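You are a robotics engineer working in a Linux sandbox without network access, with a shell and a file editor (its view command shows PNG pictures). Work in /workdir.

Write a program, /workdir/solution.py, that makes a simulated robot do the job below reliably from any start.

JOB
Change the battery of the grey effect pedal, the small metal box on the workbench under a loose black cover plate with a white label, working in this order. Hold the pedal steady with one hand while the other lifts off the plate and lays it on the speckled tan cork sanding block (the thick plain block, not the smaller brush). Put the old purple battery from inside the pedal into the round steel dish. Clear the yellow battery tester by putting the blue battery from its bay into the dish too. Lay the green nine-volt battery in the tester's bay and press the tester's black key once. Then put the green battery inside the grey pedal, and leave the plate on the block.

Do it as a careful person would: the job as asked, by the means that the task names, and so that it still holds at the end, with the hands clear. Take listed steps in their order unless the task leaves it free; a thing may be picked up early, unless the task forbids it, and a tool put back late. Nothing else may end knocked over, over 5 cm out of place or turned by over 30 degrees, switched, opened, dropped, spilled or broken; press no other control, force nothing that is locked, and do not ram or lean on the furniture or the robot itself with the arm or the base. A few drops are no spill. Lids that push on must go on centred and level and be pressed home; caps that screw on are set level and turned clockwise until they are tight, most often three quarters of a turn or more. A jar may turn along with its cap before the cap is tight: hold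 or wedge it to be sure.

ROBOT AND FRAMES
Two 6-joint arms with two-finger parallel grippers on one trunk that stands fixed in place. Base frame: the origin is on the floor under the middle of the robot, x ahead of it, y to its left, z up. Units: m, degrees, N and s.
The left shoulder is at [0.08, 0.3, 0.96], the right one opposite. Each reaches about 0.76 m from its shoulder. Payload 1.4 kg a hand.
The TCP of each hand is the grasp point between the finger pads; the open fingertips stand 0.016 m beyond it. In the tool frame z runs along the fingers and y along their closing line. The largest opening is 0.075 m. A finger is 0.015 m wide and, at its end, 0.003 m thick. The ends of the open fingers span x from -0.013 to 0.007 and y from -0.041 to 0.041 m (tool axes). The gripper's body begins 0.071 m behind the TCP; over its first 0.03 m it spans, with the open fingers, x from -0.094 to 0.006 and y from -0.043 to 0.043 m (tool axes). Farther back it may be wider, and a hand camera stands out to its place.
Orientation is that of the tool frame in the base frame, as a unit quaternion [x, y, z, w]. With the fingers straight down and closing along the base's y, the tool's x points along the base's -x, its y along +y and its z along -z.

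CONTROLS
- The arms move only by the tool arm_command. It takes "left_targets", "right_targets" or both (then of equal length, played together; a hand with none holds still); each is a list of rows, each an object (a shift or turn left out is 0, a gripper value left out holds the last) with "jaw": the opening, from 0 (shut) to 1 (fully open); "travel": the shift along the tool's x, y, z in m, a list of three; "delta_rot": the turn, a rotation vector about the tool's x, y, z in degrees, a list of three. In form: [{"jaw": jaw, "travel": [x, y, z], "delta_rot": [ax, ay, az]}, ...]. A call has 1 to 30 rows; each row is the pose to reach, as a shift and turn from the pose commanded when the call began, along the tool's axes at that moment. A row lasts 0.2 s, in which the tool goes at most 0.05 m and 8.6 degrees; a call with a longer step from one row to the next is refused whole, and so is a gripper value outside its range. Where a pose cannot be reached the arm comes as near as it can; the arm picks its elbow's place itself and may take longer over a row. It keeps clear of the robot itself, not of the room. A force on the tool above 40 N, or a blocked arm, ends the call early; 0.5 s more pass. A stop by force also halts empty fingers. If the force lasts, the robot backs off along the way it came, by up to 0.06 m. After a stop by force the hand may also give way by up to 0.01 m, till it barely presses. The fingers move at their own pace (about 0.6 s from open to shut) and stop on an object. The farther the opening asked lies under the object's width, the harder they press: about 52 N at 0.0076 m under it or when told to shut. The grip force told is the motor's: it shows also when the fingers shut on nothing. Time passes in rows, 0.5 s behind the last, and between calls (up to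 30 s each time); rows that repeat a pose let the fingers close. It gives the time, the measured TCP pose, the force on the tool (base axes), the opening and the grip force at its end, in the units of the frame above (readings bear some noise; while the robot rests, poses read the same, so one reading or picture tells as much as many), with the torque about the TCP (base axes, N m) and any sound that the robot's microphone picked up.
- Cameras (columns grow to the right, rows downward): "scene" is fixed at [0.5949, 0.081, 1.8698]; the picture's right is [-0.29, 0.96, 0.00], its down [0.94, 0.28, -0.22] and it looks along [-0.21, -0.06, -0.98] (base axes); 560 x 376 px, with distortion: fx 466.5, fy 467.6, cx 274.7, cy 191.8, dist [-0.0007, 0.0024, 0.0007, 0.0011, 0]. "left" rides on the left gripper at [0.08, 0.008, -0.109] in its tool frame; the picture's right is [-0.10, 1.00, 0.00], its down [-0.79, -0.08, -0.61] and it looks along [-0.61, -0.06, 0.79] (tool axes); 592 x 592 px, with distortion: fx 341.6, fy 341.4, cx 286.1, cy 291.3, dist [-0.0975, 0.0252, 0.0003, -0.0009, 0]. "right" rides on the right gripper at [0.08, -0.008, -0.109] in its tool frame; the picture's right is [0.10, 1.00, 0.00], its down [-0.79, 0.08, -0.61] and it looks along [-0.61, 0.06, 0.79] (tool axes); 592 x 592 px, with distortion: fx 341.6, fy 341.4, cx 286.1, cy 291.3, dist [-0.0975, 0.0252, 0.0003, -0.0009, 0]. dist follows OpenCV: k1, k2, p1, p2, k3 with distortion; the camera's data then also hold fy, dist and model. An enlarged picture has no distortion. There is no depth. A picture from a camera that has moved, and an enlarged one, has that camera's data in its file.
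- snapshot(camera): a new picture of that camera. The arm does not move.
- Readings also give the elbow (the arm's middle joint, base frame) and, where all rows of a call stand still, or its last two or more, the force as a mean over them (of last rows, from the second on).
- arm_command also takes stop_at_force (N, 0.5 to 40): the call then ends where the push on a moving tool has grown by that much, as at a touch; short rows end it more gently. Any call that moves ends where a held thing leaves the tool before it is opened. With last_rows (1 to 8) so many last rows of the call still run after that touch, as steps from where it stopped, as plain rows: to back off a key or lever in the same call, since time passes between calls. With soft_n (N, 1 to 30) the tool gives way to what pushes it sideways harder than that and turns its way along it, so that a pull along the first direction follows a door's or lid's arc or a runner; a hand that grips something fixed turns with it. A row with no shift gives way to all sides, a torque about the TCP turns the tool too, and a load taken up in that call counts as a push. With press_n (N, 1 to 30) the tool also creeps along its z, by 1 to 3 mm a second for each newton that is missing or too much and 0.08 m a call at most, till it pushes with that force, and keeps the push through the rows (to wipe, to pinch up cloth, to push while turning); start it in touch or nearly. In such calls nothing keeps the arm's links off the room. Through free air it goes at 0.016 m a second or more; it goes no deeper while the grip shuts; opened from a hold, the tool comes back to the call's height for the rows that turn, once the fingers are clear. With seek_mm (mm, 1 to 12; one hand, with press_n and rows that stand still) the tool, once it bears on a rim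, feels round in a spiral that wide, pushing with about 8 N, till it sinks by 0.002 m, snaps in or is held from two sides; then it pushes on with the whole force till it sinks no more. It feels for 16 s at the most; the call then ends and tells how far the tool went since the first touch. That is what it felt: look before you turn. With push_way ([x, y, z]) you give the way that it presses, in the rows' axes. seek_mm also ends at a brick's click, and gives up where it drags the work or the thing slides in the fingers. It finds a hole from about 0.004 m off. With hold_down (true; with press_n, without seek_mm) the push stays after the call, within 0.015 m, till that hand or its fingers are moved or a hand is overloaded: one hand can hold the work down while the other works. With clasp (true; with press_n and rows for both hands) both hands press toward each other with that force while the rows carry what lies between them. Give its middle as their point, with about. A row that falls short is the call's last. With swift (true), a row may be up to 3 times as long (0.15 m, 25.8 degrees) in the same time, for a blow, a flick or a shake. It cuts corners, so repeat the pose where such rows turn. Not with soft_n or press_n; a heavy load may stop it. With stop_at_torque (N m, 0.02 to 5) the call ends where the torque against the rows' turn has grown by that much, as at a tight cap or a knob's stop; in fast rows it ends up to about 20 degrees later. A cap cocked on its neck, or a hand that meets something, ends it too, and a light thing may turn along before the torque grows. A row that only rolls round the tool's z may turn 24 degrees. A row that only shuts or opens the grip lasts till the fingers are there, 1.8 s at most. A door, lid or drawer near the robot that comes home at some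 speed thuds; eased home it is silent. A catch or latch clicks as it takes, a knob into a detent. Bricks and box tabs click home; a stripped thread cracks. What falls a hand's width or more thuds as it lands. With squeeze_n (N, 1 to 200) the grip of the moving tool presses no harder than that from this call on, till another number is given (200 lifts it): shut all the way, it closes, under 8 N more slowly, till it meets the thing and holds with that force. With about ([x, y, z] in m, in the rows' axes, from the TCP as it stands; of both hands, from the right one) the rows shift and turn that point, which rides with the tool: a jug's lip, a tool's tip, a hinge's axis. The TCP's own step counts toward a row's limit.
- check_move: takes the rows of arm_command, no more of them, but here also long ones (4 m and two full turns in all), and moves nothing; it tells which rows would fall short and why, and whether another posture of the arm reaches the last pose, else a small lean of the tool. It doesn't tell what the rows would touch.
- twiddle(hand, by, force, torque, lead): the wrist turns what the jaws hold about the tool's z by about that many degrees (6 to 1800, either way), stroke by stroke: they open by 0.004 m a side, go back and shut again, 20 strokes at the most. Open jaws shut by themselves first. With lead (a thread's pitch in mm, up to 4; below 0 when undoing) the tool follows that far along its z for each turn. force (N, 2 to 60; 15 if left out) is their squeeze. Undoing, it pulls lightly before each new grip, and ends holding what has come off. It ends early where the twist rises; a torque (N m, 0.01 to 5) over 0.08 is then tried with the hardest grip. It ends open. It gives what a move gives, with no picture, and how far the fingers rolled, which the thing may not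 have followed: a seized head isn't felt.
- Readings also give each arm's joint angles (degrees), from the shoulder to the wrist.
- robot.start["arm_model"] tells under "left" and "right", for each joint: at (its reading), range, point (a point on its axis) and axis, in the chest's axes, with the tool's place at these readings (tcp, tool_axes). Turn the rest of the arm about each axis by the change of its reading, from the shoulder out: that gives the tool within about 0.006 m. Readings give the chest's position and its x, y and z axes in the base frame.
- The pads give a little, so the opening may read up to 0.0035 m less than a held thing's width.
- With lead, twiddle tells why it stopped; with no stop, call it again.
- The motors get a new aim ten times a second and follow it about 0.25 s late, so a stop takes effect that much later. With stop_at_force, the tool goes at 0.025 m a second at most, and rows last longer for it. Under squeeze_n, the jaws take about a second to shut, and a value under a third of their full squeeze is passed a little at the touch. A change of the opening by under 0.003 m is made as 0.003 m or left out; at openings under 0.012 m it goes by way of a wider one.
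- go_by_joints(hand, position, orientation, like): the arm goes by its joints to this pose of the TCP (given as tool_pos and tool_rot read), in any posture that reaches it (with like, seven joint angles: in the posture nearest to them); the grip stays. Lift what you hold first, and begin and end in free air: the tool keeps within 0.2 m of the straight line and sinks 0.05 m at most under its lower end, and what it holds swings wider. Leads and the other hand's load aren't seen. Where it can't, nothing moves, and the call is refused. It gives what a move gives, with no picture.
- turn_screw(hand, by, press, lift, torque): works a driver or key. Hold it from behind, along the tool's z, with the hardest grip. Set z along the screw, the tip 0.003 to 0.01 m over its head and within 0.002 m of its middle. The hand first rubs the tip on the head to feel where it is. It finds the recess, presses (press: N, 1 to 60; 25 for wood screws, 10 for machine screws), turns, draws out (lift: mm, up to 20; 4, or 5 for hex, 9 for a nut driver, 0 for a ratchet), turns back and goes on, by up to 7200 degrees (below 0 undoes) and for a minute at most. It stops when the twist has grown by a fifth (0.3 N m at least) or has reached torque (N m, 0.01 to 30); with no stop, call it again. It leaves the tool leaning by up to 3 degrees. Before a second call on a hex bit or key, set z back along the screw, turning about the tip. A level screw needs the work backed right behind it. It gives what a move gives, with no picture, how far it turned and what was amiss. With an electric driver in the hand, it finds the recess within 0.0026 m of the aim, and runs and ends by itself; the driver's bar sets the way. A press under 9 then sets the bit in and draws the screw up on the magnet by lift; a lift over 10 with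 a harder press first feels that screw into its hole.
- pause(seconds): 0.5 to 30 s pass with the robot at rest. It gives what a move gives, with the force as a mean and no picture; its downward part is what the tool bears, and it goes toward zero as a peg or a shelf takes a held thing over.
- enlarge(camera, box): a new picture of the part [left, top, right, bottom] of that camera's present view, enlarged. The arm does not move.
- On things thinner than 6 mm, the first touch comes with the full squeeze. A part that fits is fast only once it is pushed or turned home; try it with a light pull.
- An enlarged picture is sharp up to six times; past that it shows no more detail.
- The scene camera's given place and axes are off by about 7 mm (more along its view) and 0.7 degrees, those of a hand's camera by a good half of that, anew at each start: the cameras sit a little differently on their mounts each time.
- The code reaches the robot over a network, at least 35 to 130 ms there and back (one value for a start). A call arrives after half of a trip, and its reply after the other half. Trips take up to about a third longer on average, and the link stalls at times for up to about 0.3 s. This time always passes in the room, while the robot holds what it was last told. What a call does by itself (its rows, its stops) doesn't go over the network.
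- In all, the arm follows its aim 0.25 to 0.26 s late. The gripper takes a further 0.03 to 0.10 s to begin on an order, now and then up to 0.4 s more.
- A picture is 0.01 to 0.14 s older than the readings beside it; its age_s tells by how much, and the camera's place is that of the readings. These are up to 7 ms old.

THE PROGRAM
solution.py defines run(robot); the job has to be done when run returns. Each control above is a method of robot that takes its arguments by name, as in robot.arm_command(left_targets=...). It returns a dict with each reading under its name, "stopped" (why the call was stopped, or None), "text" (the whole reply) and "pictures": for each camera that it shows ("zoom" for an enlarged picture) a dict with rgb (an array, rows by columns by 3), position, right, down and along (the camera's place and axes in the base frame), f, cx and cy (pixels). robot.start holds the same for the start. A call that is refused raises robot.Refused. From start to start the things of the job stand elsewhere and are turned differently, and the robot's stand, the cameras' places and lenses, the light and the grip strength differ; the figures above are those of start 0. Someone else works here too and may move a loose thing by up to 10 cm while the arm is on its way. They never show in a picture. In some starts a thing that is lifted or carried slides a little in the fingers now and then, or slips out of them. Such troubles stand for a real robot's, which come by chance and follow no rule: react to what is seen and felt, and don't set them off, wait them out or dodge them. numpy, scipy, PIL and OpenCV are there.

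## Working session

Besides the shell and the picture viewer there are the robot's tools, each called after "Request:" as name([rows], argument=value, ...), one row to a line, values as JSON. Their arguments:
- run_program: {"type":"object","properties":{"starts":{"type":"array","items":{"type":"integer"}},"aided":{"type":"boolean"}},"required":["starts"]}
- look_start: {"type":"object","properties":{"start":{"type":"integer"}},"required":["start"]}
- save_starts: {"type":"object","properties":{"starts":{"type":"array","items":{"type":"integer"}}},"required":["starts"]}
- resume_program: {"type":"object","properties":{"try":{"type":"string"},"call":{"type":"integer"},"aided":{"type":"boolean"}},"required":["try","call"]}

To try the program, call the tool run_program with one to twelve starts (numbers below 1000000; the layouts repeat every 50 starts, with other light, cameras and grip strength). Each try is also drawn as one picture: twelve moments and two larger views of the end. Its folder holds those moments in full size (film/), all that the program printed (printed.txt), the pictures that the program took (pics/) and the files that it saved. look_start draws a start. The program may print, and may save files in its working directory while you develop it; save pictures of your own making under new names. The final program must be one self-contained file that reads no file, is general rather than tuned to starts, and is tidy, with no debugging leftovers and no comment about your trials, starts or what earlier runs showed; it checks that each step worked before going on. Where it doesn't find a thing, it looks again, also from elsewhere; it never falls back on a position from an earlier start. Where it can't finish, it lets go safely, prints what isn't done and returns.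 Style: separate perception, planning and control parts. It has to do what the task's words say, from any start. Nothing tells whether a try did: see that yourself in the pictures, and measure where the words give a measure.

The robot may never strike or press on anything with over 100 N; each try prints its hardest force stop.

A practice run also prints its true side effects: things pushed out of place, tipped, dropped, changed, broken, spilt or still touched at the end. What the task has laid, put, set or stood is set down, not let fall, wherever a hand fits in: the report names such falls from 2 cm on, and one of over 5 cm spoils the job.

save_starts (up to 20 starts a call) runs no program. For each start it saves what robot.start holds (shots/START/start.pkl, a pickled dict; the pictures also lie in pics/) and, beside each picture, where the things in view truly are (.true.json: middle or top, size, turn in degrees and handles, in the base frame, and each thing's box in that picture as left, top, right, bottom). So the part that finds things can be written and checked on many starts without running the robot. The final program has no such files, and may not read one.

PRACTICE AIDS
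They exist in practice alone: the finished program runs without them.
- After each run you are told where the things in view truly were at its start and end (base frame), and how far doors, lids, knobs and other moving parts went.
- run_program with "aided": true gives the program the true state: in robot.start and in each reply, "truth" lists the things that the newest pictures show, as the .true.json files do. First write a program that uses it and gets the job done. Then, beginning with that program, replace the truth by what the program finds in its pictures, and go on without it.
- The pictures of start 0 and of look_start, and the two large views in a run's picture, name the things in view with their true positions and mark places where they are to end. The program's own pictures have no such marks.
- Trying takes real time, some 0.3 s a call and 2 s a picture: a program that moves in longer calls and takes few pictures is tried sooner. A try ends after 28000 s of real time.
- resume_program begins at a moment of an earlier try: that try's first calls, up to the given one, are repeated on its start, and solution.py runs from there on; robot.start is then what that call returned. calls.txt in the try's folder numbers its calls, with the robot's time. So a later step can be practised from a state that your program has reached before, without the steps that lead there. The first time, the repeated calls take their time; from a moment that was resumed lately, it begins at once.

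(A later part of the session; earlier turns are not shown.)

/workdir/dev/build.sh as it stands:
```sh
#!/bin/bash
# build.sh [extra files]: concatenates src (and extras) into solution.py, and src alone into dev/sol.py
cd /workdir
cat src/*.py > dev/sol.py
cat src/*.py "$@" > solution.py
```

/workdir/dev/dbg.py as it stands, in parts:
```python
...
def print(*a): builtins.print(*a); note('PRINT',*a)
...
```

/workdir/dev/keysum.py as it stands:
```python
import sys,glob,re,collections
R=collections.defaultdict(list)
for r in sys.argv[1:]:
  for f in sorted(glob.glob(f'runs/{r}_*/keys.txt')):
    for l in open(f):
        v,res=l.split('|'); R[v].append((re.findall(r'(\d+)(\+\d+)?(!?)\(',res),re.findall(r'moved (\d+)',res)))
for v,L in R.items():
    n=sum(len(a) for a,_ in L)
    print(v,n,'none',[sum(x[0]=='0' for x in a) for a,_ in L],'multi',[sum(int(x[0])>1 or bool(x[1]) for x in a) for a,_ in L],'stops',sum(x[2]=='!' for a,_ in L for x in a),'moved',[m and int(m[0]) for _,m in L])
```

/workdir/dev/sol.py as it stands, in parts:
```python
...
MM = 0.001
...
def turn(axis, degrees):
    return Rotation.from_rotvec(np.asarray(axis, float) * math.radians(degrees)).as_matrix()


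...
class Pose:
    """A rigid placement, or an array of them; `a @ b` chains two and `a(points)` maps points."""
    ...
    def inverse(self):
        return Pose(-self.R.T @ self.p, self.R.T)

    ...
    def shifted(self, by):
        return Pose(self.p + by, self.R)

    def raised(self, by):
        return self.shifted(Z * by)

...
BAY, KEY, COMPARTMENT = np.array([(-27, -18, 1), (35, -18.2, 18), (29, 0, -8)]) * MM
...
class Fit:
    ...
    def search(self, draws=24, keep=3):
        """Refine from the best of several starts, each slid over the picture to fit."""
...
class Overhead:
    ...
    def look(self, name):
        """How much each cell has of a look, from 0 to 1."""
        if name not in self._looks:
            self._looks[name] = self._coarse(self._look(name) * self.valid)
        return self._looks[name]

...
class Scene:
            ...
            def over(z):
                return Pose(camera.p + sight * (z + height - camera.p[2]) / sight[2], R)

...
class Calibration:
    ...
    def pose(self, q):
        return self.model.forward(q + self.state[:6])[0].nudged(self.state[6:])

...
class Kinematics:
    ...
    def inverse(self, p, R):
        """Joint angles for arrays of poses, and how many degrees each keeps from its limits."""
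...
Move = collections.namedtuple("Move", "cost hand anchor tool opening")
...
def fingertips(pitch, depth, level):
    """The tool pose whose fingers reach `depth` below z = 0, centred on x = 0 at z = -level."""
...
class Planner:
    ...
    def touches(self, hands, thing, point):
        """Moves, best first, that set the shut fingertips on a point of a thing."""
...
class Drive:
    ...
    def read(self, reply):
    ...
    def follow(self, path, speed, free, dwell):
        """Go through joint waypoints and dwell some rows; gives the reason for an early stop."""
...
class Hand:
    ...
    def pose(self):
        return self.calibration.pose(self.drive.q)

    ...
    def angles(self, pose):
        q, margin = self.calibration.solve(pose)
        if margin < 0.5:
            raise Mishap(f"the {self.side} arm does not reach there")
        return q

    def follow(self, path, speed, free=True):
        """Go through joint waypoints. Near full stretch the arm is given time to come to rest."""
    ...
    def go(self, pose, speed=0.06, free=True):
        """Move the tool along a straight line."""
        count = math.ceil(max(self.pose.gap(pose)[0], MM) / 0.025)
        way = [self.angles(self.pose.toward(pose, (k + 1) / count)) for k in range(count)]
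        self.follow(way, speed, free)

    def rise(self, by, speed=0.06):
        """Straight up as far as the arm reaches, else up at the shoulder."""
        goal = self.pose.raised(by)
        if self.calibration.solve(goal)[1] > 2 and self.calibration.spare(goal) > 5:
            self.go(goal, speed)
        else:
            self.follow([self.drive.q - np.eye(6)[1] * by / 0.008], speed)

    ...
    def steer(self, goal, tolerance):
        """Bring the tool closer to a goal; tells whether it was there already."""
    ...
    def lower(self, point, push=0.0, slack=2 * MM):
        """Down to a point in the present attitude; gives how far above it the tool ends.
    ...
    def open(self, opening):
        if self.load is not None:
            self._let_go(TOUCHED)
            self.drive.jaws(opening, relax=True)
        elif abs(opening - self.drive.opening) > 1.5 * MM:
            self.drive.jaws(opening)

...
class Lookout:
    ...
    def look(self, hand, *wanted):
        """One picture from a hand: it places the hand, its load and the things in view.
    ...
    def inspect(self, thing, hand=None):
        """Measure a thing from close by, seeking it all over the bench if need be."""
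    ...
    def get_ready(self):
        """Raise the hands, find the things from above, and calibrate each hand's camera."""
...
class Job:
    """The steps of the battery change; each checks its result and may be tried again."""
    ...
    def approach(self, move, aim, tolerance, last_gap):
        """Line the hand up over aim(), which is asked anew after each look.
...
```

```bash
cd /workdir && cat > dev/keytest.py <<'E'
# more pitch, first depth (None: one stroke), first slant, push, back, speed
VARS=[(0,None,-.15,12,-.15,.025),(0,None,-.12,11,-.12,.035),(0,1,0,12,0,.025),(0,1,0,12,.3,.025),(0,1,0,12,.3,.06),(0,3,-.15,13,.3,.06),(0,3,-.15,13,.3,.12),(0,1,-.15,12,0.1,.12),(0,-2,0,12,-.1,.04),(-5,None,-.1,12,-.1,.025),(5,1,0,13,.4,.06)]
def main(spy):
    job=Job(spy); job.lookout.get_ready(); tester=job.scene.tester
    job.lookout.inspect(tester); hand=job.crew.right; out=open('keys.txt','w')
    key=tester.pose(KEY); yaw=math.degrees(math.atan2(key[1]+.3,key[0]-.08))
    best=next(job.planner.touches([hand],tester,key)); T=tester.pose@best.tool; pitch=round(math.degrees(math.acos(-T.R[2,2])))
    for var in VARS:
        more,first,slant,push,back,speed=var
        tool=tester.pose.inverse()@Pose(tester.pose(KEY),turn(Z,yaw))@fingertips(pitch+more,0.0,-MM)
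        ahead=turn(Z,yaw)[:,0]
        move=Move(0,hand,tester,tool,0.0); hand.open(0.0); res=[]
        try:
            job.approach(move,lambda:(tester.pose@move.tool).shifted(ahead*slant*9*MM),1.2*MM,9*MM)
            t0=np.array(spy.truth['tester']['centre'])
            for k in range(18):
                goal=tester.pose@move.tool; over=goal.raised(9*MM).shifted(ahead*slant*9*MM)
                if k:
                    for _ in range(2):
                        if hand.steer(over,1.5*MM): break
                hand.drive.sounds.clear()
                try:
                    R=hand.pose.R
                    if first is not None: hand.follow([hand.angles(Pose(goal.p-(Z+ahead*slant)*first*MM,R))],.025,free=False)
                    hand.follow([hand.angles(Pose(goal.p-Z*push*MM-ahead*back*push*MM,R))],speed,free=False); s=''
                except Blocked: s='!'; hand.open(0.012); hand.open(0.0)
                off=(hand.pose.p-goal.p)*1e3
                n=sum(x.count('click') for x in hand.drive.sounds); hand.drive.sounds.clear()
                hand.go(over.raised(6*MM)); m=sum(x.count('click') for x in hand.drive.sounds)
                res.append(f"{n}{'+%d'%m if m else ''}{s}({off[0]:.0f},{off[2]:.1f})")
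                if s: job.lookout.look(hand,tester)
                hand.lower(over.p,slack=np.inf)
            job.lookout.look(hand,tester); res.append('moved %.0f'%(np.linalg.norm(np.array(spy.truth['tester']['centre'])-t0)*1e3))
        except Mishap as e: res.append(str(e.args[0])[:40])
        builtins.print(var,'|',*res,file=out,flush=True)
        hand.rise(0.04)
E
dev/build.sh dev/dbg.py dev/keytest.py
```

```text
(no output)
```

Request:
run_program(starts=[33,230,37,161,35,131], aided=true)

```text
start 33: the program ran to its end; ended at 999 s after 823 calls; force stops 0; side effects: none; picture: runs/050_start33/film.png
truly, at the start (base frame, m): grey effect pedal middle [0.52, 0.03, 0.904], turned 0.0 degrees; pedal base plate middle [0.495, 0.036, 0.929], turned 0.0 degrees; sanding block middle [0.445, 0.135, 0.895], turned 32.0 degrees; old nine-volt battery middle [0.548, 0.029, 0.904], turned -90.0 degrees; steel parts dish middle [0.607, 0.154, 0.901], turned 180.0 degrees; blue nine-volt battery middle [0.552, -0.125, 0.902], turned -90.0 degrees; green nine-volt battery middle [0.432, -0.099, 0.888], turned 47.0 degrees; tester bay top [0.552, -0.123, 0.894], turned -90.0 degrees; battery test key middle [0.552, -0.185, 0.909], slid to -0.0 (shut 0.0, open 0.002); battery tester middle [0.57, -0.15, 0.893], turned -90.0 degrees; top bench drawer middle [0.585, -0.57, 0.76], slid to 0.0 (shut 0.0, open 0.36); desoldering wick middle [0.741, 0.214, 0.884], turned -20.0 degrees; red plectrum middle [0.714, 0.145, 0.881], turned -60.0 degrees; spare guitar neck middle [0.728, -0.409, 0.89], turned -90.0 degrees; blue plectrum middle [0.71, 0.109, 0.881], turned 10.0 degrees
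truly, at the end (base frame, m): grey effect pedal middle [0.52, 0.03, 0.904], turned 0.0 degrees; pedal base plate middle [0.495, 0.036, 0.929], turned 0.0 degrees; sanding block middle [0.445, 0.135, 0.895], turned 32.0 degrees; old nine-volt battery middle [0.548, 0.029, 0.904], turned -90.0 degrees; steel parts dish middle [0.607, 0.154, 0.901], turned 180.0 degrees; blue nine-volt battery middle [0.56, -0.124, 0.902], turned -88.0 degrees; green nine-volt battery middle [0.432, -0.099, 0.888], turned 47.0 degrees; tester bay top [0.56, -0.122, 0.894], turned -88.0 degrees; battery test key middle [0.562, -0.183, 0.909], slid to -0.0 (shut 0.0, open 0.002); battery tester middle [0.578, -0.148, 0.893], turned -88.0 degrees; grey pedal jack middle [0.496, -0.009, 0.902], turned to 0.0 degrees (shut 0.0, open 8.0); spare guitar neck middle [0.728, -0.409, 0.89], turned -90.0 degrees; blue plectrum middle [0.71, 0.109, 0.881], turned 10.0 degrees; wire offcut middle [0.782, 0.09, 0.882], turned -50.0 degrees; white scratchplate middle [0.902, -0.27, 0.881], turned -90.0 degrees; red plectrum middle [0.714, 0.145, 0.881], turned -60.0 degrees
truly, parts that move: battery test key slides from 0 (shut) to 2 (open) mm: -0 at the start, -0 to 2 on the way, -0 at the end; top bench drawer slides from 0 (shut) to 360 (open) mm: 0 at the start, 0 to 0 on the way, 0 at the end; grey pedal jack turns from 0 (shut) to 8 (open) degrees: 0 at the start, 0 to 0 on the way, 0 at the end
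real time 675

start 230: the program ran to its end; ended at 1039 s after 867 calls; force stops 0; side effects: none; picture: runs/050_start230/film.png
truly, at the start (base frame, m): grey effect pedal middle [0.52, 0.03, 0.904], turned 0.0 degrees; pedal base plate middle [0.495, 0.036, 0.929], turned 0.0 degrees; sanding block middle [0.444, 0.219, 0.895], turned -169.0 degrees; old nine-volt battery middle [0.548, 0.029, 0.904], turned -90.0 degrees; steel parts dish middle [0.6, 0.2, 0.901], turned -90.0 degrees; blue nine-volt battery middle [0.552, -0.125, 0.902], turned -90.0 degrees; green nine-volt battery middle [0.49, -0.13, 0.888], turned 142.0 degrees; tester bay top [0.552, -0.123, 0.894], turned -90.0 degrees; battery test key middle [0.552, -0.185, 0.909], slid to -0.0 (shut 0.0, open 0.002); battery tester middle [0.57, -0.15, 0.893], turned -90.0 degrees; top bench drawer middle [0.585, -0.57, 0.76], slid to 0.0 (shut 0.0, open 0.36); pot holding block middle [0.725, 0.355, 0.895], turned -90.0 degrees; red hookup wire middle [0.725, 0.338, 0.908], turned -90.0 degrees; volume pot middle [0.725, 0.37, 0.903], turned -90.0 degrees; desoldering wick middle [0.741, 0.214, 0.884], turned -20.0 degrees; red plectrum middle [0.714, 0.145, 0.881], turned -60.0 degrees
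truly, at the end (base frame, m): grey effect pedal middle [0.52, 0.03, 0.904], turned 0.0 degrees; pedal base plate middle [0.495, 0.036, 0.929], turned 0.0 degrees; sanding block middle [0.444, 0.219, 0.895], turned -169.0 degrees; old nine-volt battery middle [0.548, 0.029, 0.904], turned -90.0 degrees; steel parts dish middle [0.6, 0.2, 0.901], turned -90.0 degrees; blue nine-volt battery middle [0.558, -0.124, 0.902], turned -89.0 degrees; green nine-volt battery middle [0.49, -0.13, 0.888], turned 142.0 degrees; tester bay top [0.557, -0.122, 0.894], turned -89.0 degrees; battery test key middle [0.558, -0.184, 0.909], slid to -0.0 (shut 0.0, open 0.002); battery tester middle [0.576, -0.148, 0.893], turned -89.0 degrees; grey pedal jack middle [0.496, -0.009, 0.902], turned to 0.0 degrees (shut 0.0, open 8.0); spare guitar neck middle [0.728, -0.409, 0.89], turned -90.0 degrees; blue plectrum middle [0.71, 0.109, 0.881], turned 10.0 degrees; wire offcut middle [0.782, 0.09, 0.882], turned -50.0 degrees; white scratchplate middle [0.902, -0.27, 0.881], turned -90.0 degrees; red plectrum middle [0.714, 0.145, 0.881], turned -60.0 degrees
truly, parts that move: battery test key slides from 0 (shut) to 2 (open) mm: -0 at the start, -0 to 2 on the way, -0 at the end; top bench drawer slides from 0 (shut) to 360 (open) mm: 0 at the start, 0 to 0 on the way, 0 at the end; grey pedal jack turns from 0 (shut) to 8 (open) degrees: 0 at the start, 0 to 0 on the way, 0 at the end
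real time 687

start 37: the program ran to its end; ended at 957 s after 793 calls; force stops 0; side effects: none; picture: runs/050_start37/film.png
truly, at the start (base frame, m): grey effect pedal middle [0.52, 0.03, 0.904], turned 0.0 degrees; pedal base plate middle [0.495, 0.036, 0.929], turned 0.0 degrees; sanding block middle [0.435, 0.199, 0.895], turned -169.0 degrees; old nine-volt battery middle [0.548, 0.029, 0.904], turned -90.0 degrees; steel parts dish middle [0.6, 0.2, 0.901], turned -90.0 degrees; blue nine-volt battery middle [0.552, -0.125, 0.902], turned -90.0 degrees; green nine-volt battery middle [0.469, -0.079, 0.888], turned -149.0 degrees; tester bay top [0.552, -0.123, 0.894], turned -90.0 degrees; battery test key middle [0.552, -0.185, 0.909], slid to -0.0 (shut 0.0, open 0.002); battery tester middle [0.57, -0.15, 0.893], turned -90.0 degrees; grey pedal jack middle [0.496, -0.009, 0.902], turned to 0.0 degrees (shut 0.0, open 8.0); top bench drawer middle [0.585, -0.57, 0.76], slid to 0.0 (shut 0.0, open 0.36); pot holding block middle [0.725, 0.355, 0.895], turned -90.0 degrees; red hookup wire middle [0.725, 0.338, 0.908], turned -90.0 degrees; volume pot middle [0.725, 0.37, 0.903], turned -90.0 degrees; desoldering wick middle [0.741, 0.214, 0.884], turned -20.0 degrees
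truly, at the end (base frame, m): grey effect pedal middle [0.52, 0.03, 0.904], turned 0.0 degrees; pedal base plate middle [0.495, 0.036, 0.929], turned 0.0 degrees; sanding block middle [0.435, 0.199, 0.895], turned -169.0 degrees; old nine-volt battery middle [0.548, 0.029, 0.904], turned -90.0 degrees; steel parts dish middle [0.6, 0.2, 0.901], turned -90.0 degrees; blue nine-volt battery middle [0.559, -0.123, 0.902], turned -88.0 degrees; green nine-volt battery middle [0.469, -0.079, 0.888], turned -149.0 degrees; tester bay top [0.559, -0.122, 0.894], turned -88.0 degrees; battery test key middle [0.561, -0.183, 0.909], slid to -0.0 (shut 0.0, open 0.002); battery tester middle [0.578, -0.148, 0.893], turned -88.0 degrees; grey pedal jack middle [0.496, -0.009, 0.902], turned to 0.0 degrees (shut 0.0, open 8.0); spare guitar neck middle [0.728, -0.409, 0.89], turned -90.0 degrees; blue plectrum middle [0.71, 0.109, 0.881], turned 10.0 degrees; wire offcut middle [0.782, 0.09, 0.882], turned -50.0 degrees; white scratchplate middle [0.902, -0.27, 0.881], turned -90.0 degrees; red plectrum middle [0.714, 0.145, 0.881], turned -60.0 degrees
truly, parts that move: battery test key slides from 0 (shut) to 2 (open) mm: -0 at the start, -0 to 2 on the way, -0 at the end; grey pedal jack turns from 0 (shut) to 8 (open) degrees: 0 at the start, 0 to 0 on the way, 0 at the end; top bench drawer slides from 0 (shut) to 360 (open) mm: 0 at the start, 0 to 0 on the way, 0 at the end
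real time 664

start 161: the program ran to its end; ended at 1050 s after 827 calls; force stops 1, the hardest at 40 N; side effects: none; picture: runs/050_start161/film.png
truly, at the start (base frame, m): grey effect pedal middle [0.52, 0.03, 0.904], turned 0.0 degrees; pedal base plate middle [0.495, 0.036, 0.929], turned 0.0 degrees; sanding block middle [0.445, 0.181, 0.895], turned 4.0 degrees; old nine-volt battery middle [0.548, 0.029, 0.904], turned -90.0 degrees; steel parts dish middle [0.6, 0.2, 0.901], turned -90.0 degrees; blue nine-volt battery middle [0.552, -0.125, 0.902], turned -90.0 degrees; green nine-volt battery middle [0.443, -0.059, 0.888], turned -170.0 degrees; tester bay top [0.552, -0.123, 0.894], turned -90.0 degrees; battery test key middle [0.552, -0.185, 0.909], slid to -0.0 (shut 0.0, open 0.002); battery tester middle [0.57, -0.15, 0.893], turned -90.0 degrees; top bench drawer middle [0.585, -0.57, 0.76], slid to 0.0 (shut 0.0, open 0.36); pot holding block middle [0.725, 0.355, 0.895], turned -90.0 degrees; red hookup wire middle [0.725, 0.338, 0.908], turned -90.0 degrees; volume pot middle [0.725, 0.37, 0.903], turned -90.0 degrees; desoldering wick middle [0.741, 0.214, 0.884], turned -20.0 degrees; red plectrum middle [0.714, 0.145, 0.881], turned -60.0 degrees
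truly, at the end (base frame, m): grey effect pedal middle [0.52, 0.03, 0.904], turned 0.0 degrees; pedal base plate middle [0.495, 0.036, 0.929], turned 0.0 degrees; sanding block middle [0.445, 0.181, 0.895], turned 4.0 degrees; old nine-volt battery middle [0.548, 0.029, 0.904], turned -90.0 degrees; steel parts dish middle [0.6, 0.2, 0.901], turned -90.0 degrees; blue nine-volt battery middle [0.554, -0.129, 0.902], turned -85.0 degrees; green nine-volt battery middle [0.443, -0.059, 0.888], turned -170.0 degrees; tester bay top [0.552, -0.13, 0.894], turned -85.0 degrees; battery test key middle [0.557, -0.191, 0.909], slid to -0.0 (shut 0.0, open 0.002); battery tester middle [0.572, -0.155, 0.893], turned -85.0 degrees; grey pedal jack middle [0.496, -0.009, 0.902], turned to 0.0 degrees (shut 0.0, open 8.0); spare guitar neck middle [0.728, -0.409, 0.89], turned -90.0 degrees; blue plectrum middle [0.71, 0.109, 0.881], turned 10.0 degrees; white scratchplate middle [0.902, -0.27, 0.881], turned -90.0 degrees; wire offcut middle [0.782, 0.09, 0.882], turned -50.0 degrees; red plectrum middle [0.714, 0.145, 0.881], turned -60.0 degrees
truly, parts that move: battery test key slides from 0 (shut) to 2 (open) mm: -0 at the start, -0 to 2 on the way, -0 at the end; top bench drawer slides from 0 (shut) to 360 (open) mm: 0 at the start, 0 to 0 on the way, 0 at the end; grey pedal jack turns from 0 (shut) to 8 (open) degrees: 0 at the start, 0 to 0 on the way, 0 at the end
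real time 671

start 35: the program ran to its end; ended at 1129 s after 884 calls; force stops 0; side effects: none; picture: runs/050_start35/film.png
truly, at the start (base frame, m): grey effect pedal middle [0.52, -0.02, 0.904], turned 0.0 degrees; pedal base plate middle [0.495, -0.014, 0.929], turned 0.0 degrees; sanding block middle [0.478, 0.258, 0.895], turned 88.0 degrees; old nine-volt battery middle [0.548, -0.021, 0.904], turned -90.0 degrees; steel parts dish middle [0.6, 0.15, 0.901], turned -90.0 degrees; blue nine-volt battery middle [0.552, -0.175, 0.902], turned -90.0 degrees; green nine-volt battery middle [0.407, -0.166, 0.888], turned 103.0 degrees; tester bay top [0.552, -0.173, 0.894], turned -90.0 degrees; battery test key middle [0.552, -0.235, 0.909], slid to -0.0 (shut 0.0, open 0.002); battery tester middle [0.57, -0.2, 0.893], turned -90.0 degrees; grey pedal jack middle [0.496, -0.059, 0.902], turned to 0.0 degrees (shut 0.0, open 8.0); pot holding block middle [0.725, 0.305, 0.895], turned -90.0 degrees; desoldering wick middle [0.741, 0.164, 0.884], turned -20.0 degrees; top bench drawer middle [0.585, -0.62, 0.76], slid to 0.0 (shut 0.0, open 0.36)
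truly, at the end (base frame, m): grey effect pedal middle [0.52, -0.02, 0.904], turned 0.0 degrees; pedal base plate middle [0.495, -0.014, 0.929], turned 0.0 degrees; sanding block middle [0.478, 0.258, 0.895], turned 88.0 degrees; old nine-volt battery middle [0.548, -0.021, 0.904], turned -90.0 degrees; steel parts dish middle [0.6, 0.15, 0.901], turned -90.0 degrees; blue nine-volt battery middle [0.558, -0.175, 0.902], turned -88.0 degrees; green nine-volt battery middle [0.407, -0.166, 0.888], turned 103.0 degrees; tester bay top [0.558, -0.173, 0.894], turned -88.0 degrees; battery test key middle [0.559, -0.235, 0.909], slid to -0.0 (shut 0.0, open 0.002); battery tester middle [0.576, -0.199, 0.893], turned -88.0 degrees; grey pedal jack middle [0.496, -0.059, 0.902], turned to 0.0 degrees (shut 0.0, open 8.0); spare guitar neck middle [0.728, -0.459, 0.89], turned -90.0 degrees; blue plectrum middle [0.71, 0.059, 0.881], turned 10.0 degrees; wire offcut middle [0.782, 0.04, 0.882], turned -50.0 degrees; white scratchplate middle [0.902, -0.32, 0.881], turned -90.0 degrees; red plectrum middle [0.714, 0.095, 0.881], turned -60.0 degrees
truly, parts that move: battery test key slides from 0 (shut) to 2 (open) mm: -0 at the start, -0 to 2 on the way, -0 at the end; grey pedal jack turns from 0 (shut) to 8 (open) degrees: 0 at the start, 0 to 0 on the way, 0 at the end; top bench drawer slides from 0 (shut) to 360 (open) mm: 0 at the start, 0 to 0 on the way, 0 at the end
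real time 715

start 131: the program ran to its end; ended at 927 s after 778 calls; force stops 0; side effects: none; picture: runs/050_start131/film.png
truly, at the start (base frame, m): grey effect pedal middle [0.52, 0.03, 0.904], turned 0.0 degrees; pedal base plate middle [0.495, 0.036, 0.929], turned 0.0 degrees; sanding block middle [0.433, 0.127, 0.895], turned 1.0 degrees; old nine-volt battery middle [0.548, 0.029, 0.904], turned -90.0 degrees; steel parts dish middle [0.6, 0.2, 0.901], turned -90.0 degrees; blue nine-volt battery middle [0.552, -0.125, 0.902], turned -90.0 degrees; green nine-volt battery middle [0.425, -0.063, 0.888], turned -65.0 degrees; tester bay top [0.552, -0.123, 0.894], turned -90.0 degrees; battery test key middle [0.552, -0.185, 0.909], slid to -0.0 (shut 0.0, open 0.002); battery tester middle [0.57, -0.15, 0.893], turned -90.0 degrees; top bench drawer middle [0.585, -0.57, 0.76], slid to 0.0 (shut 0.0, open 0.36); desoldering wick middle [0.741, 0.214, 0.884], turned -20.0 degrees; red plectrum middle [0.714, 0.145, 0.881], turned -60.0 degrees; spare guitar neck middle [0.728, -0.409, 0.89], turned -90.0 degrees; blue plectrum middle [0.71, 0.109, 0.881], turned 10.0 degrees
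truly, at the end (base frame, m): grey effect pedal middle [0.52, 0.03, 0.904], turned 0.0 degrees; pedal base plate middle [0.495, 0.036, 0.929], turned 0.0 degrees; sanding block middle [0.433, 0.127, 0.895], turned 1.0 degrees; old nine-volt battery middle [0.548, 0.029, 0.904], turned -90.0 degrees; steel parts dish middle [0.6, 0.2, 0.901], turned -90.0 degrees; blue nine-volt battery middle [0.56, -0.123, 0.902], turned -88.0 degrees; green nine-volt battery middle [0.425, -0.063, 0.888], turned -65.0 degrees; tester bay top [0.56, -0.122, 0.894], turned -88.0 degrees; battery test key middle [0.562, -0.183, 0.909], slid to -0.0 (shut 0.0, open 0.002); battery tester middle [0.578, -0.148, 0.893], turned -88.0 degrees; grey pedal jack middle [0.496, -0.009, 0.902], turned to 0.0 degrees (shut 0.0, open 8.0); spare guitar neck middle [0.728, -0.409, 0.89], turned -90.0 degrees; blue plectrum middle [0.71, 0.109, 0.881], turned 10.0 degrees; wire offcut middle [0.782, 0.09, 0.882], turned -50.0 degrees; white scratchplate middle [0.902, -0.27, 0.881], turned -90.0 degrees; red plectrum middle [0.714, 0.145, 0.881], turned -60.0 degrees
truly, parts that move: battery test key slides from 0 (shut) to 2 (open) mm: -0 at the start, -0 to 2 on the way, -0 at the end; top bench drawer slides from 0 (shut) to 360 (open) mm: 0 at the start, 0 to 0 on the way, 0 at the end; grey pedal jack turns from 0 (shut) to 8 (open) degrees: 0 at the start, 0 to 0 on the way, 0 at the end
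real time 629
```

```bash
cd /workdir && ls -d runs/050_*; python3 dev/keysum.py 050
```

```text
runs/050_start131
runs/050_start161
runs/050_start230
runs/050_start33
runs/050_start35
runs/050_start37
(0, None, -0.15, 12, -0.15, 0.025)  108 none [0, 0, 0, 0, 0, 0] multi [0, 0, 0, 0, 0, 0] stops 0 moved [1, 1, 1, 1, 1, 1]
(0, None, -0.12, 11, -0.12, 0.035)  108 none [0, 0, 0, 0, 0, 0] multi [0, 1, 0, 0, 0, 1] stops 1 moved [1, 7, 1, 1, 1, 1]
(0, 1, 0, 12, 0, 0.025)  108 none [0, 0, 0, 0, 0, 0] multi [3, 5, 3, 5, 4, 1] stops 0 moved [1, 1, 1, 1, 0, 1]
(0, 1, 0, 12, 0.3, 0.025)  108 none [0, 0, 0, 0, 0, 0] multi [1, 3, 1, 6, 0, 4] stops 0 moved [0, 0, 0, 1, 1, 0]
(0, 1, 0, 12, 0.3, 0.06)  108 none [0, 0, 0, 0, 0, 0] multi [2, 6, 6, 6, 2, 2] stops 0 moved [1, 0, 0, 0, 0, 1]
(0, 3, -0.15, 13, 0.3, 0.06)  108 none [0, 0, 0, 0, 0, 0] multi [0, 1, 0, 0, 2, 1] stops 0 moved [0, 1, 1, 1, 1, 1]
(0, 3, -0.15, 13, 0.3, 0.12)  108 none [0, 0, 0, 0, 0, 0] multi [0, 1, 0, 1, 0, 0] stops 0 moved [1, 0, 0, 1, 1, 1]
(0, 1, -0.15, 12, 0.1, 0.12)  108 none [0, 0, 0, 0, 0, 0] multi [2, 0, 1, 3, 0, 2] stops 0 moved [2, 1, 1, 1, 0, 1]
(0, -2, 0, 12, -0.1, 0.04)  108 none [0, 0, 0, 0, 0, 0] multi [3, 4, 6, 0, 0, 1] stops 0 moved [1, 1, 0, 2, 1, 1]
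(-5, None, -0.1, 12, -0.1, 0.025)  19 none [0, 0, 0, 0, 0, 0] multi [0, 0, 0, 0, 4, 0] stops 0 moved [[], [], [], [], 1, []]
(5, 1, 0, 13, 0.4, 0.06)  90 none [0, 0, 0, 0, 0, 0] multi [0, 0, 2, 1, 0, 0] stops 0 moved [[], 0, 1, 0, 0, 1]
```

```bash
cd /workdir && cat > dev/gripstat.py <<'E'
import glob,re,numpy as np,sys
np.set_printoptions(suppress=True,precision=1)
tot=0;bad=0
for f in sorted(glob.glob('runs/03[3-8]_*/trace.txt')+glob.glob('runs/04[0-4]_*/trace.txt')):
    if '036_start127' in f: continue
    L=open(f).read().split('\n'); carry=[]
    def flush():
        global tot,bad
        if carry:
            tot+=1; c=carry[-1]
            if np.abs(c[2]).max()>3.5 or any(x[4] for x in carry):
                bad+=1; print(f.split('/')[1],c[0],' '.join(f"{x[1]}{'S' if x[4] else ''}:{x[3]}{x[2]}".replace('  ',' ') for x in (carry if len(carry)<5 else [carry[0]]+[x for x in carry[1:-1] if x[4]]+[carry[-1]])))
        carry.clear()
    for i,l in enumerate(L):
        if l.startswith('  look'):
            it=re.findall(r'(\w{3})([*?]?) ([\d.]+)/(\d+) e\[([^]]*)\]',l)
            held=[x for x in it if x[1]=='*']; oth=[np.array(x[4].split(),float) for x in it if x[1]=='' and int(x[3])>30]
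            if held and oth:
                e=np.array(held[0][4].split(),float)-np.median(oth,0)*[1,1,0]
                carry.append((held[0][0],re.search(r'#(\d+)',l).group(1),e,held[0][2]+'/'+held[0][3],'SLID' in L[i+1]))
            elif not held and 'grip' not in L[i+1]: flush()
    flush()
print(tot,bad)
E
python3 dev/gripstat.py | cut -c1-250
```

```text
033_start100 blu 132:0.99/37[2. 0.2 0.7] 134:0.97/37[ 4.7 -0.6 -0.3] 136:0.99/37[ 4.8 -1.3 0.5]
033_start102 gre 147:0.91/15[3. 4.9 0.7] 149S:0.97/23[-0.4 0.8 0.2] 151:0.95/23[-1.4 0.6 0.7] 153:0.96/22[-1.1 1.3 0.9]
033_start102 gre 181:0.98/23[-0.3 -0.7 -0.1] 183:0.92/23[-0.9 2. -1. ] 185:0.93/23[-1.4 3.5 -1.2] 187:0.92/23[-1.1 3.7 -1.6]
033_start103 pla 52:0.81/192[ 0.2 -0.3 -0.5] 63S:0.70/67[-1.4 1.7 3.5] 72:0.82/53[0.1 5.3 3.8]
033_start84 blu 110:0.99/36[1.5 0.4 0.1] 112:0.99/36[-0.2 -2.  0.5] 114S:0.88/36[-1.1 -3.3 2.9] 116S:0.84/37[-2.1 -4.5 3.4]
034_start107 gre 208:0.73/25[-0.1 -3.6 -0. ]
034_start111 blu 118:0.97/32[-8.7 -1.6 6.8] 130:0.99/32[-4.4 -9.4 4.8]
034_start112 gre 176:0.96/36[-2.3 1.2 0.4] 178:0.92/35[-2. 3. -0.] 180:0.97/35[ 0.4 3.9 -0.3]
034_start85 pur 113S:0.96/43[-1.  0.8 -4.5] 123:0.98/43[-2.2 0.1 -4.1]
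035_start116 gre 150:0.99/30[-1.9 -1.3 1.1] 152:0.98/30[ 1. -0.6 -0.1] 154S:0.96/30[ 0.3 -1.1 -0.8] 156:0.98/30[ 1.1 -1. -0.4]
035_start118 blu 127:0.98/38[ 1. -0.1 0.5] 129:0.99/38[ 2.4 1.2 -0.1] 131:1.00/38[ 4.1 -1. -0. ]
035_start124 pur 106:0.70/11[-0.6 5.2 -0.3] 108S:0.91/11[-2.7 -2.6 5.8] 110S:0.67/9[-2.3 -4.1 10. ] 114S:0.70/9[-2.9 -5.1 10.7]
035_start125 pla 49:0.85/192[ 0.7 0.3 -0.1] 51:0.83/192[ 3.1 0. -2. ] 53:0.85/192[ 4.1 -0.4 -2.8] 55:0.87/192[ 4.2 -0.6 -3.9]
035_start126 blu 125:0.99/15[ 0.1 -1.8 1.1] 127:0.99/16[-4.4 -2.5 0.8] 129:0.96/15[-4.3 -2.5 0.7] 131:0.93/16[-5. -2.  1.2]
035_start126 gre 182:0.97/22[ 0.1 0.2 -0.3] 184:0.94/22[ 0.5 1.7 -0.2] 186:0.94/22[-0.  3.6 -0.8] 191:0.92/22[-0.5 3.5 -0.4]
036_start128 gre 154:0.90/11[-3.3 -2.9 0.7] 156S:0.86/43[ 0.2 -3.2 -7.8] 169:0.85/43[ 1. -1.7 -8.5]
036_start128 gre 197:0.98/37[-0.4 -4.  1.1]
036_start128 gre 252S:0.44/16[-4.6 -0.3 -6. ] 256S:0.70/18[ 2.8 -0.9 -4.3] 310:0.36/17[ 7.9 -6.2 -3.5]
036_start130 gre 280:0.88/30[ 1.5 -4.9 -0.5] 282:0.84/30[-0.3 -4.5 -2. ] 284:0.83/30[ 0.3 -4.3 -1.3]
036_start131 gre 206:0.93/36[-1. -4.8 0.7]
036_start131 gre 227S:0.95/33[ 0.2 -0.7 3.4] 229:0.67/35[1.8 0.4 0.6] 231:0.46/35[ 2.7 -0.1 2.1]
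036_start138 gre 244:0.94/20[ 5. -1.6 -2.4] 246:0.86/19[ 2.2 -6.1 -2.3] 248:0.86/19[ 0.5 -4.3 -1.8]
037_start128 gre 209S:0.79/19[-2.4 -0. -0.8] 211:0.86/19[-1.4 -0.9 -1.7] 213:0.84/19[-1.4 -1. -2. ]
037_start132 blu 136:1.00/20[ 1.8 -0.7 0.1] 138S:0.99/34[ 1.1 1.4 -0.3] 140:0.99/33[0.7 1.4 0.3]
037_start137 gre 169:0.74/18[ 1.  0.9 -0.8] 171:0.62/18[0.2 1.3 0.3] 173S:0.99/45[ 1.2 1.3 -4.9] 179:0.98/45[ 0.4 1.8 -6.4]
037_start137 gre 251:0.62/13[ 2.7 -2. -0. ] 253:0.69/14[ 0.8 1.6 -0.7] 255:0.73/14[-0.2 3.9 -1.2]
037_start150 gre 209:0.90/36[ 1.1 -3.7 0.1]
037_start150 gre 255:0.73/43[ 3.6 -3.3 -0.3] 305:0.72/47[-3.7 -6.5 -9.7]
037_start154 pla 46:0.82/192[-0.3 0.7 0.2] 48:0.81/191[ 1.4 3.1 -0.1] 50:0.80/192[0.2 3.5 0.4] 53:0.84/192[-0.7 4.1 0.5]
037_start157 gre 296:0.99/15[ 0.1 -0.8 0.2] 298:0.90/15[-0.3 -3.5 -1.3] 300:0.96/15[ 0.1 -3.7 -1. ] 302:0.95/15[-0.4 -3.7 -0.9]
038_start160 blu 109S:0.88/50[ 3.4 -0.3 2.5]
038_start165 pla 63:0.88/184[-1.4 -2.4 0.3] 65:0.87/184[-3. -1.6 1.7] 67:0.89/185[-0.4 -5.8 0.3] 69:0.89/185[-0.9 -5.5 0.9]
038_start165 gre 187:0.95/20[ 1.6 -1.1 1. ] 189:0.93/20[4.4 1.4 0.4] 191:0.90/20[ 4.2 2.3 -0.4] 194:0.93/21[ 4.  2.9 -0.8]
038_start166 pla 53:0.89/190[-0.8 -0.8 0.6] 55:0.86/189[1.8 0.8 0.2] 57:0.86/190[ 3.9 1.6 -0.5]
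038_start167 blu 142S:1.00/32[ 0.2 -2.4 0.6] 144:1.00/32[-1.7 -0.6 1.2] 146:0.98/32[-2.1 -1.1 0.9]
038_start167 gre 167:0.79/24[ 3.7 2.2 -1.5] 169:0.79/23[-1.4 3.4 -0.8] 171:0.83/23[-1.2 3.8 -1.5]
040_start180 pur 91:0.88/29[-3.5 1.6 0.9] 93:0.98/28[-3.1 1.3 1.3] 95:0.99/28[-3.7 2.  1.4]
040_start181 gre 169:0.83/37[ 3.6 -0.8 0. ]
040_start185 pur 123:0.99/16[ 3.9 0.9 -1.1] 127S:0.97/43[ 7.2 4.7 -9.7] 133:0.97/43[ 6.8 5.8 -8.8]
040_start185 blu 212:0.96/36[ 1.5 -1.8 0.2] 214S:0.80/36[-1.1 0.2 2. ] 216S:1.00/36[ 0.2 -0.5 0.2] 224:0.84/36[-0.4 0.  0.7]
040_start186 gre 218:0.99/22[-0.9 -0.6 1.1] 226:0.92/23[-2.9 3.6 -1.5]
040_start187 pur 109:0.97/23[ 0.5 -0.5 -0.2] 111S:0.98/22[-1.5 0.4 0.5] 113:0.99/22[-0.6 0.5 1.1]
040_start189 pla 43:0.76/193[ 0.8 0.5 -0. ] 58:0.87/193[0.7 3.9 1.4]
041_start189 pur 76:0.94/13[-0.3 5.1 -0.7]
041_start189 blu 170:0.72/20[-1.6 -4.1 2.2] 172S:0.72/15[-4. -2.1 -0.2] 174:0.68/15[-4.5 -2.8 0.3]
041_start201 pla 46:0.86/190[-0.4 -0.2 0.2] 49:0.87/191[ 0.2 -2.3 0.1] 51:0.87/191[-0.8 -4. -0.1]
041_start201 gre 213:0.93/24[ 4.1 1.7 -0.1]
041_start201 gre 279:0.94/36[3. 0.2 0.1] 294:0.82/36[ 3.8 -0.5 -0.2]
041_start208 blu 171S:0.84/21[-1.4 -2.1 0. ] 173S:0.96/47[-1.5 -0.3 -5.6] 175:0.96/47[-0.9 -0.7 -5.7]
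041_start210 gre 254:0.99/23[0.2 0.2 1. ] 256:0.94/27[-0.1 0.4 -0. ] 258:0.97/23[-1.5 2.3 -1.6] 262:0.97/23[-1.3 3.5 -1.3]
042_start178 pur 137:0.99/28[ 4.5 -0.9 0.1] 139:0.99/28[ 4.5 -1.9 0.1] 141:1.00/28[ 3.9 -1.7 0. ]
043_start132 gre 298:0.89/26[-1.7 4.  0.1] 300:0.96/26[-3.1 1.7 0.2] 302:0.90/26[-2.6 3.8 -0.2] 305:0.92/26[-2.  4.2 -1. ]
043_start170 gre 141:0.98/15[ 3.9 -0.4 -2.1]
043_start174 pur 87:0.76/11[0.1 1.1 0.2] 89S:0.80/32[-0.6 -1.5 -5.9] 91:0.79/32[-0.3 -2.3 -6.4]
043_start211 gre 205:0.80/17[ 1.3 -2.2 0.1] 207S:0.99/44[ 1.3 -3.8 -5.8] 209:0.99/43[ 1.4 -3.5 -5.9]
043_start212 gre 265:0.98/24[ 2. -1.5 -1.2] 267:0.97/25[-0.9 -3.3 -1. ] 269:0.99/25[-1.4 -4. -1.3] 272:0.99/25[-0.8 -3.8 -1.4]
043_start213 gre 163:0.94/34[3.1 0.2 0.3] 165:0.97/34[ 1.6 -3.4 0.2] 167:0.97/34[ 1.8 -3.3 1. ] 170:0.97/34[ 0.9 -3.7 1.4]
043_start213 gre 278:1.00/22[ 1.1 -2.  0.3] 280:0.97/22[ 0.5 -2.9 -0.4] 282:0.98/22[-0.3 -4.9 -1.1] 284:0.97/22[-0.4 -4.6 -1.4]
043_start214 pla 59:0.76/188[ 0.7 0.2 -0.5] 70:0.81/188[-2.8 -4.1 1.7]
043_start214 gre 318:0.77/19[ 1.7 -5.4 0.1] 320:0.99/20[ 0.4 -4.3 -0.6] 322:0.88/20[-0.2 -5. -1.1]
043_start215 gre 156:0.85/34[ 6.2 -1. -0. ] 158:0.90/34[ 0.3 -5.4 -1.6] 160:0.89/34[-1.1 -5.2 -1.1]
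043_start215 gre 221:0.99/27[-1. -4.4 0.1] 223:0.99/27[-2. -2.3 0.9] 225:0.99/27[-1.6 -4.7 -0.4]
043_start216 gre 240:0.90/22[ 0.  2.7 -0.4] 242:0.87/22[-0.8 2. -0.5] 244:0.91/22[ 0.1 3.6 -0.1]
043_start218 blu 101:1.00/36[ 0.4 -0.5 1.3] 103:0.99/36[-0.9 -2.8 0.8] 105:0.96/36[-0.4 -3.8 0.3]
044_start224 pur 84:0.84/12[-0.6 3.4 -0.5] 86S:0.91/11[-1.6 -2.8 3.6] 88S:0.71/9[-2.7 -5.7 11.6] 95:0.74/9[-3.2 -6. 10.9]
044_start229 pla 79:0.88/184[ 0.4 -1. -0.2] 87:0.88/184[ 10.1 -17.  1.7]
044_start230 pur 81:0.93/20[-0.6 0.  0.7] 83:0.91/20[-3. -0.6 1.3] 85:0.99/20[-3.8 0.1 1.7]
845 67
```

```bash
cd /workdir && python3 - <<'E'
import cv2,numpy as np,glob
fs=['043_start211/v205','043_start211/v207','040_start185/v123','040_start185/v127','037_start137/v171','037_start137/v173','043_start174/v087','043_start174/v089']
ims=[]
for f in fs:
    im=cv2.imread(glob.glob('runs/'+f+'_*.jpg')[0]); c=im[300:640,260:600].copy(); cv2.putText(c,f,(4,16),0,0.5,(0,255,255),1); ims.append(c)
cv2.imwrite('view/a.png',np.vstack([np.hstack(ims[:4]),np.hstack(ims[4:])]))
E
for a in "043_start211 205 209" "040_start185 123 133" "037_start137 169 179"; do set -- $a; sed -n "/look #$2 /,/look #$3 /p" runs/$1/trace.txt | grep "grip" | cut -c1-150; echo; done
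```

```text
     grip [ 3.  -0.  12.6]  yaw -80 pitch 46 roll -3 load tilt [-0.9 -2.3]
     grip [ 6.3 -0.1 18.1] SLID yaw -89 pitch 48 roll 10 load tilt [-14.1   9.9]

     grip [-0.4 -0.1 10.3]  yaw 9 pitch 29 roll 2 load tilt [-9.1  2.2]
     grip [ 0.2 -0.   9.4]  yaw 29 pitch 57 roll 1 load tilt [18.5  1.1]
     grip [ 4.  -0.2 20.5] SLID yaw 30 pitch 54 roll 0 load tilt [-8.6 -0.1]
     grip [ 2.3 -0.4 22.3]  yaw 30 pitch 52 roll 0 load tilt [-9.6 -1.5]
     grip [ 4.  -0.3 20.8]  yaw 30 pitch 53 roll 0 load tilt [-9.1  0.4]

     grip [ 5.3 -0.  15.6]  yaw 54 pitch 28 roll -0 load tilt [19.6  0.5]
     grip [ 5.3 -0.  15.5]  yaw 90 pitch 49 roll -10 load tilt [-1.  10.4]
     grip [ 8.6 -0.1 20.1] SLID yaw 89 pitch 47 roll -6 load tilt [15.8  6.3]
```

View /workdir/view/a.png

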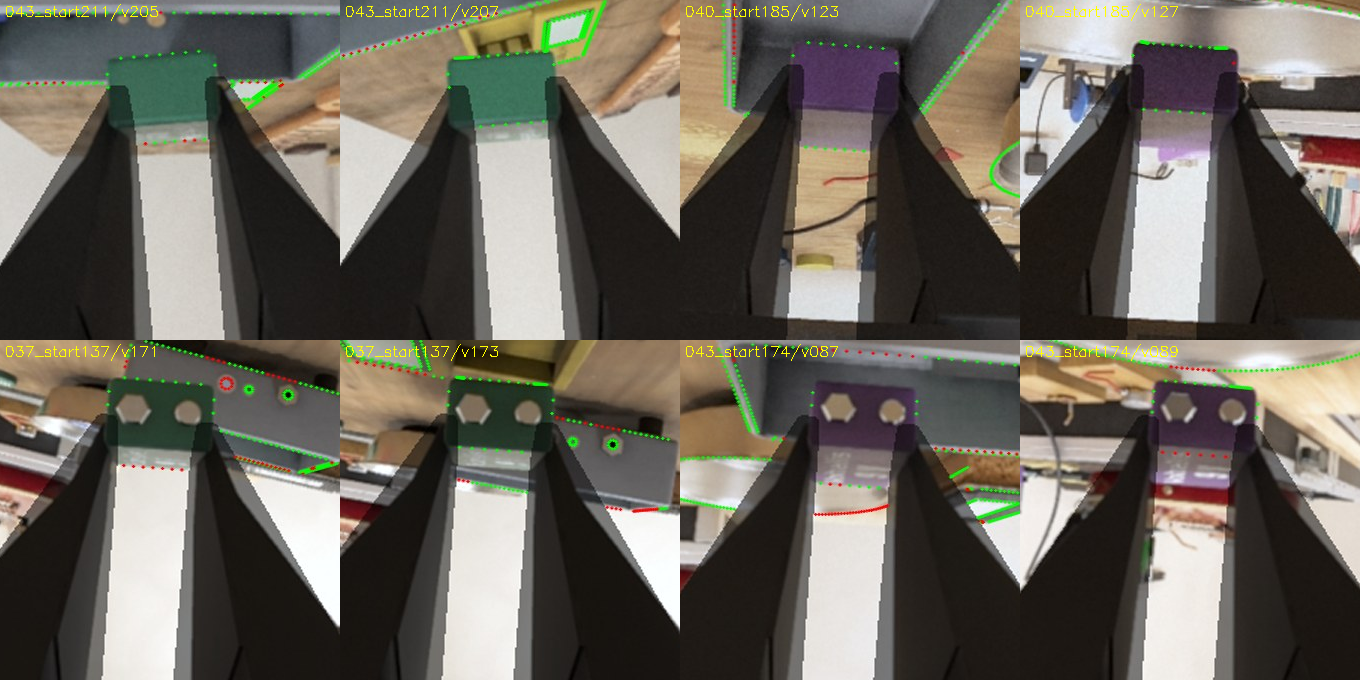

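```bash
cd /workdir && cat dev/replay.py; grep -n "class BatteryShape" -A45 src/20_shapes.py
```

```text
"""Offline replay of one look: replay(run, n) rebuilds the state and calls Lookout.look again."""
import sys,os; sys.path.insert(0,'/workdir/dev')
src=open('/workdir/dev/sol.py').read()+open('/workdir/dev/dbg.py').read().replace("open('trace.txt','w')","open(os.devnull,'w') if os.environ.get('QUIET') else __import__('sys').stdout")
exec(src)
import glob
os.makedirs('/tmp/rp',exist_ok=True)
class Fake:
    Refused=RuntimeError
    def __init__(s,start,L): s.start=start; s.L=L; s.truth=L['truth']; s.picn=L['n']; s.pic=dict(L['pic']); s.pic['rgb']=cv2.imdecode(L['pic']['rgb'],1)[:,:,::-1].copy()
    def snapshot(s,camera): return {'pictures':{camera:s.pic}}
def load(run):
    return pickle.load(open(glob.glob(f'/workdir/runs/{run}*/looks.pkl')[0],'rb'))
def rebuild(D,n):
    L=next(l for l in D['looks'] if l.get('n')==n); start=dict(D['start'])
    start['pictures']=pickle.load(open('/workdir/shots/0/start.pkl','rb'))['pictures']
    job=Job(Fake(start,L)); P=lambda p:None if p is None else Pose(*p)
    by={t.name:t for t in job.scene.things}
    for name,p,d,h in L['things']: by[name].pose,by[name].doubt,by[name].held=P(p),d,h
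    for l in D['looks']:
        for nm,_,_,h in l['things']: by[nm].handled|=h and l.get('n',1e9)<n
    for name,v in L.get('trust',{}).items(): by[name].trust=v
    for h in job.crew.hands:
        s=L['hands'][h.side]; h.drive.q,h.drive.opening=s['q'],s['opening']; c=h.calibration; c.state,c.cov,c.last=s['state'].copy(),s['cov'].copy(),s['last']
        LL=[l for l in D['looks'] if 'n' in l]
        for a,b in zip(LL,LL[1:]):
            if a['n']<n and a['side']==h.side:
                c2=Calibration(h.drive.model); c2.state=b['hands'][h.side]['state']; q=a['hands'][h.side]['q']; c.map_shifts.append(c2.pose(q).p-h.drive.model.forward(q)[0].p)
        h.mount,h.gains,h.load,h.grip,h.firm_grip=P(s['mount']),s['gains'],by.get(s['load']),P(s['grip']),P(s['firm'])
    job.lookout.gains=L['gains']; job.crew.park=lambda *a:None
    return job,L,by
def replay(D,n):
    job,L,by=rebuild(D,n); os.chdir('/tmp/rp')
    if L['kind']=='look': job.lookout.look(getattr(job.crew,L['side']),*[by[w] for w in L['wanted']])
    else: job.lookout.survey()
    return job
if __name__=='__main__':
    D=load(sys.argv[1])
    for n in (map(int,sys.argv[2:]) if sys.argv[2:] else [l['n'] for l in D['looks'] if 'n' in l]): replay(D,n)
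```

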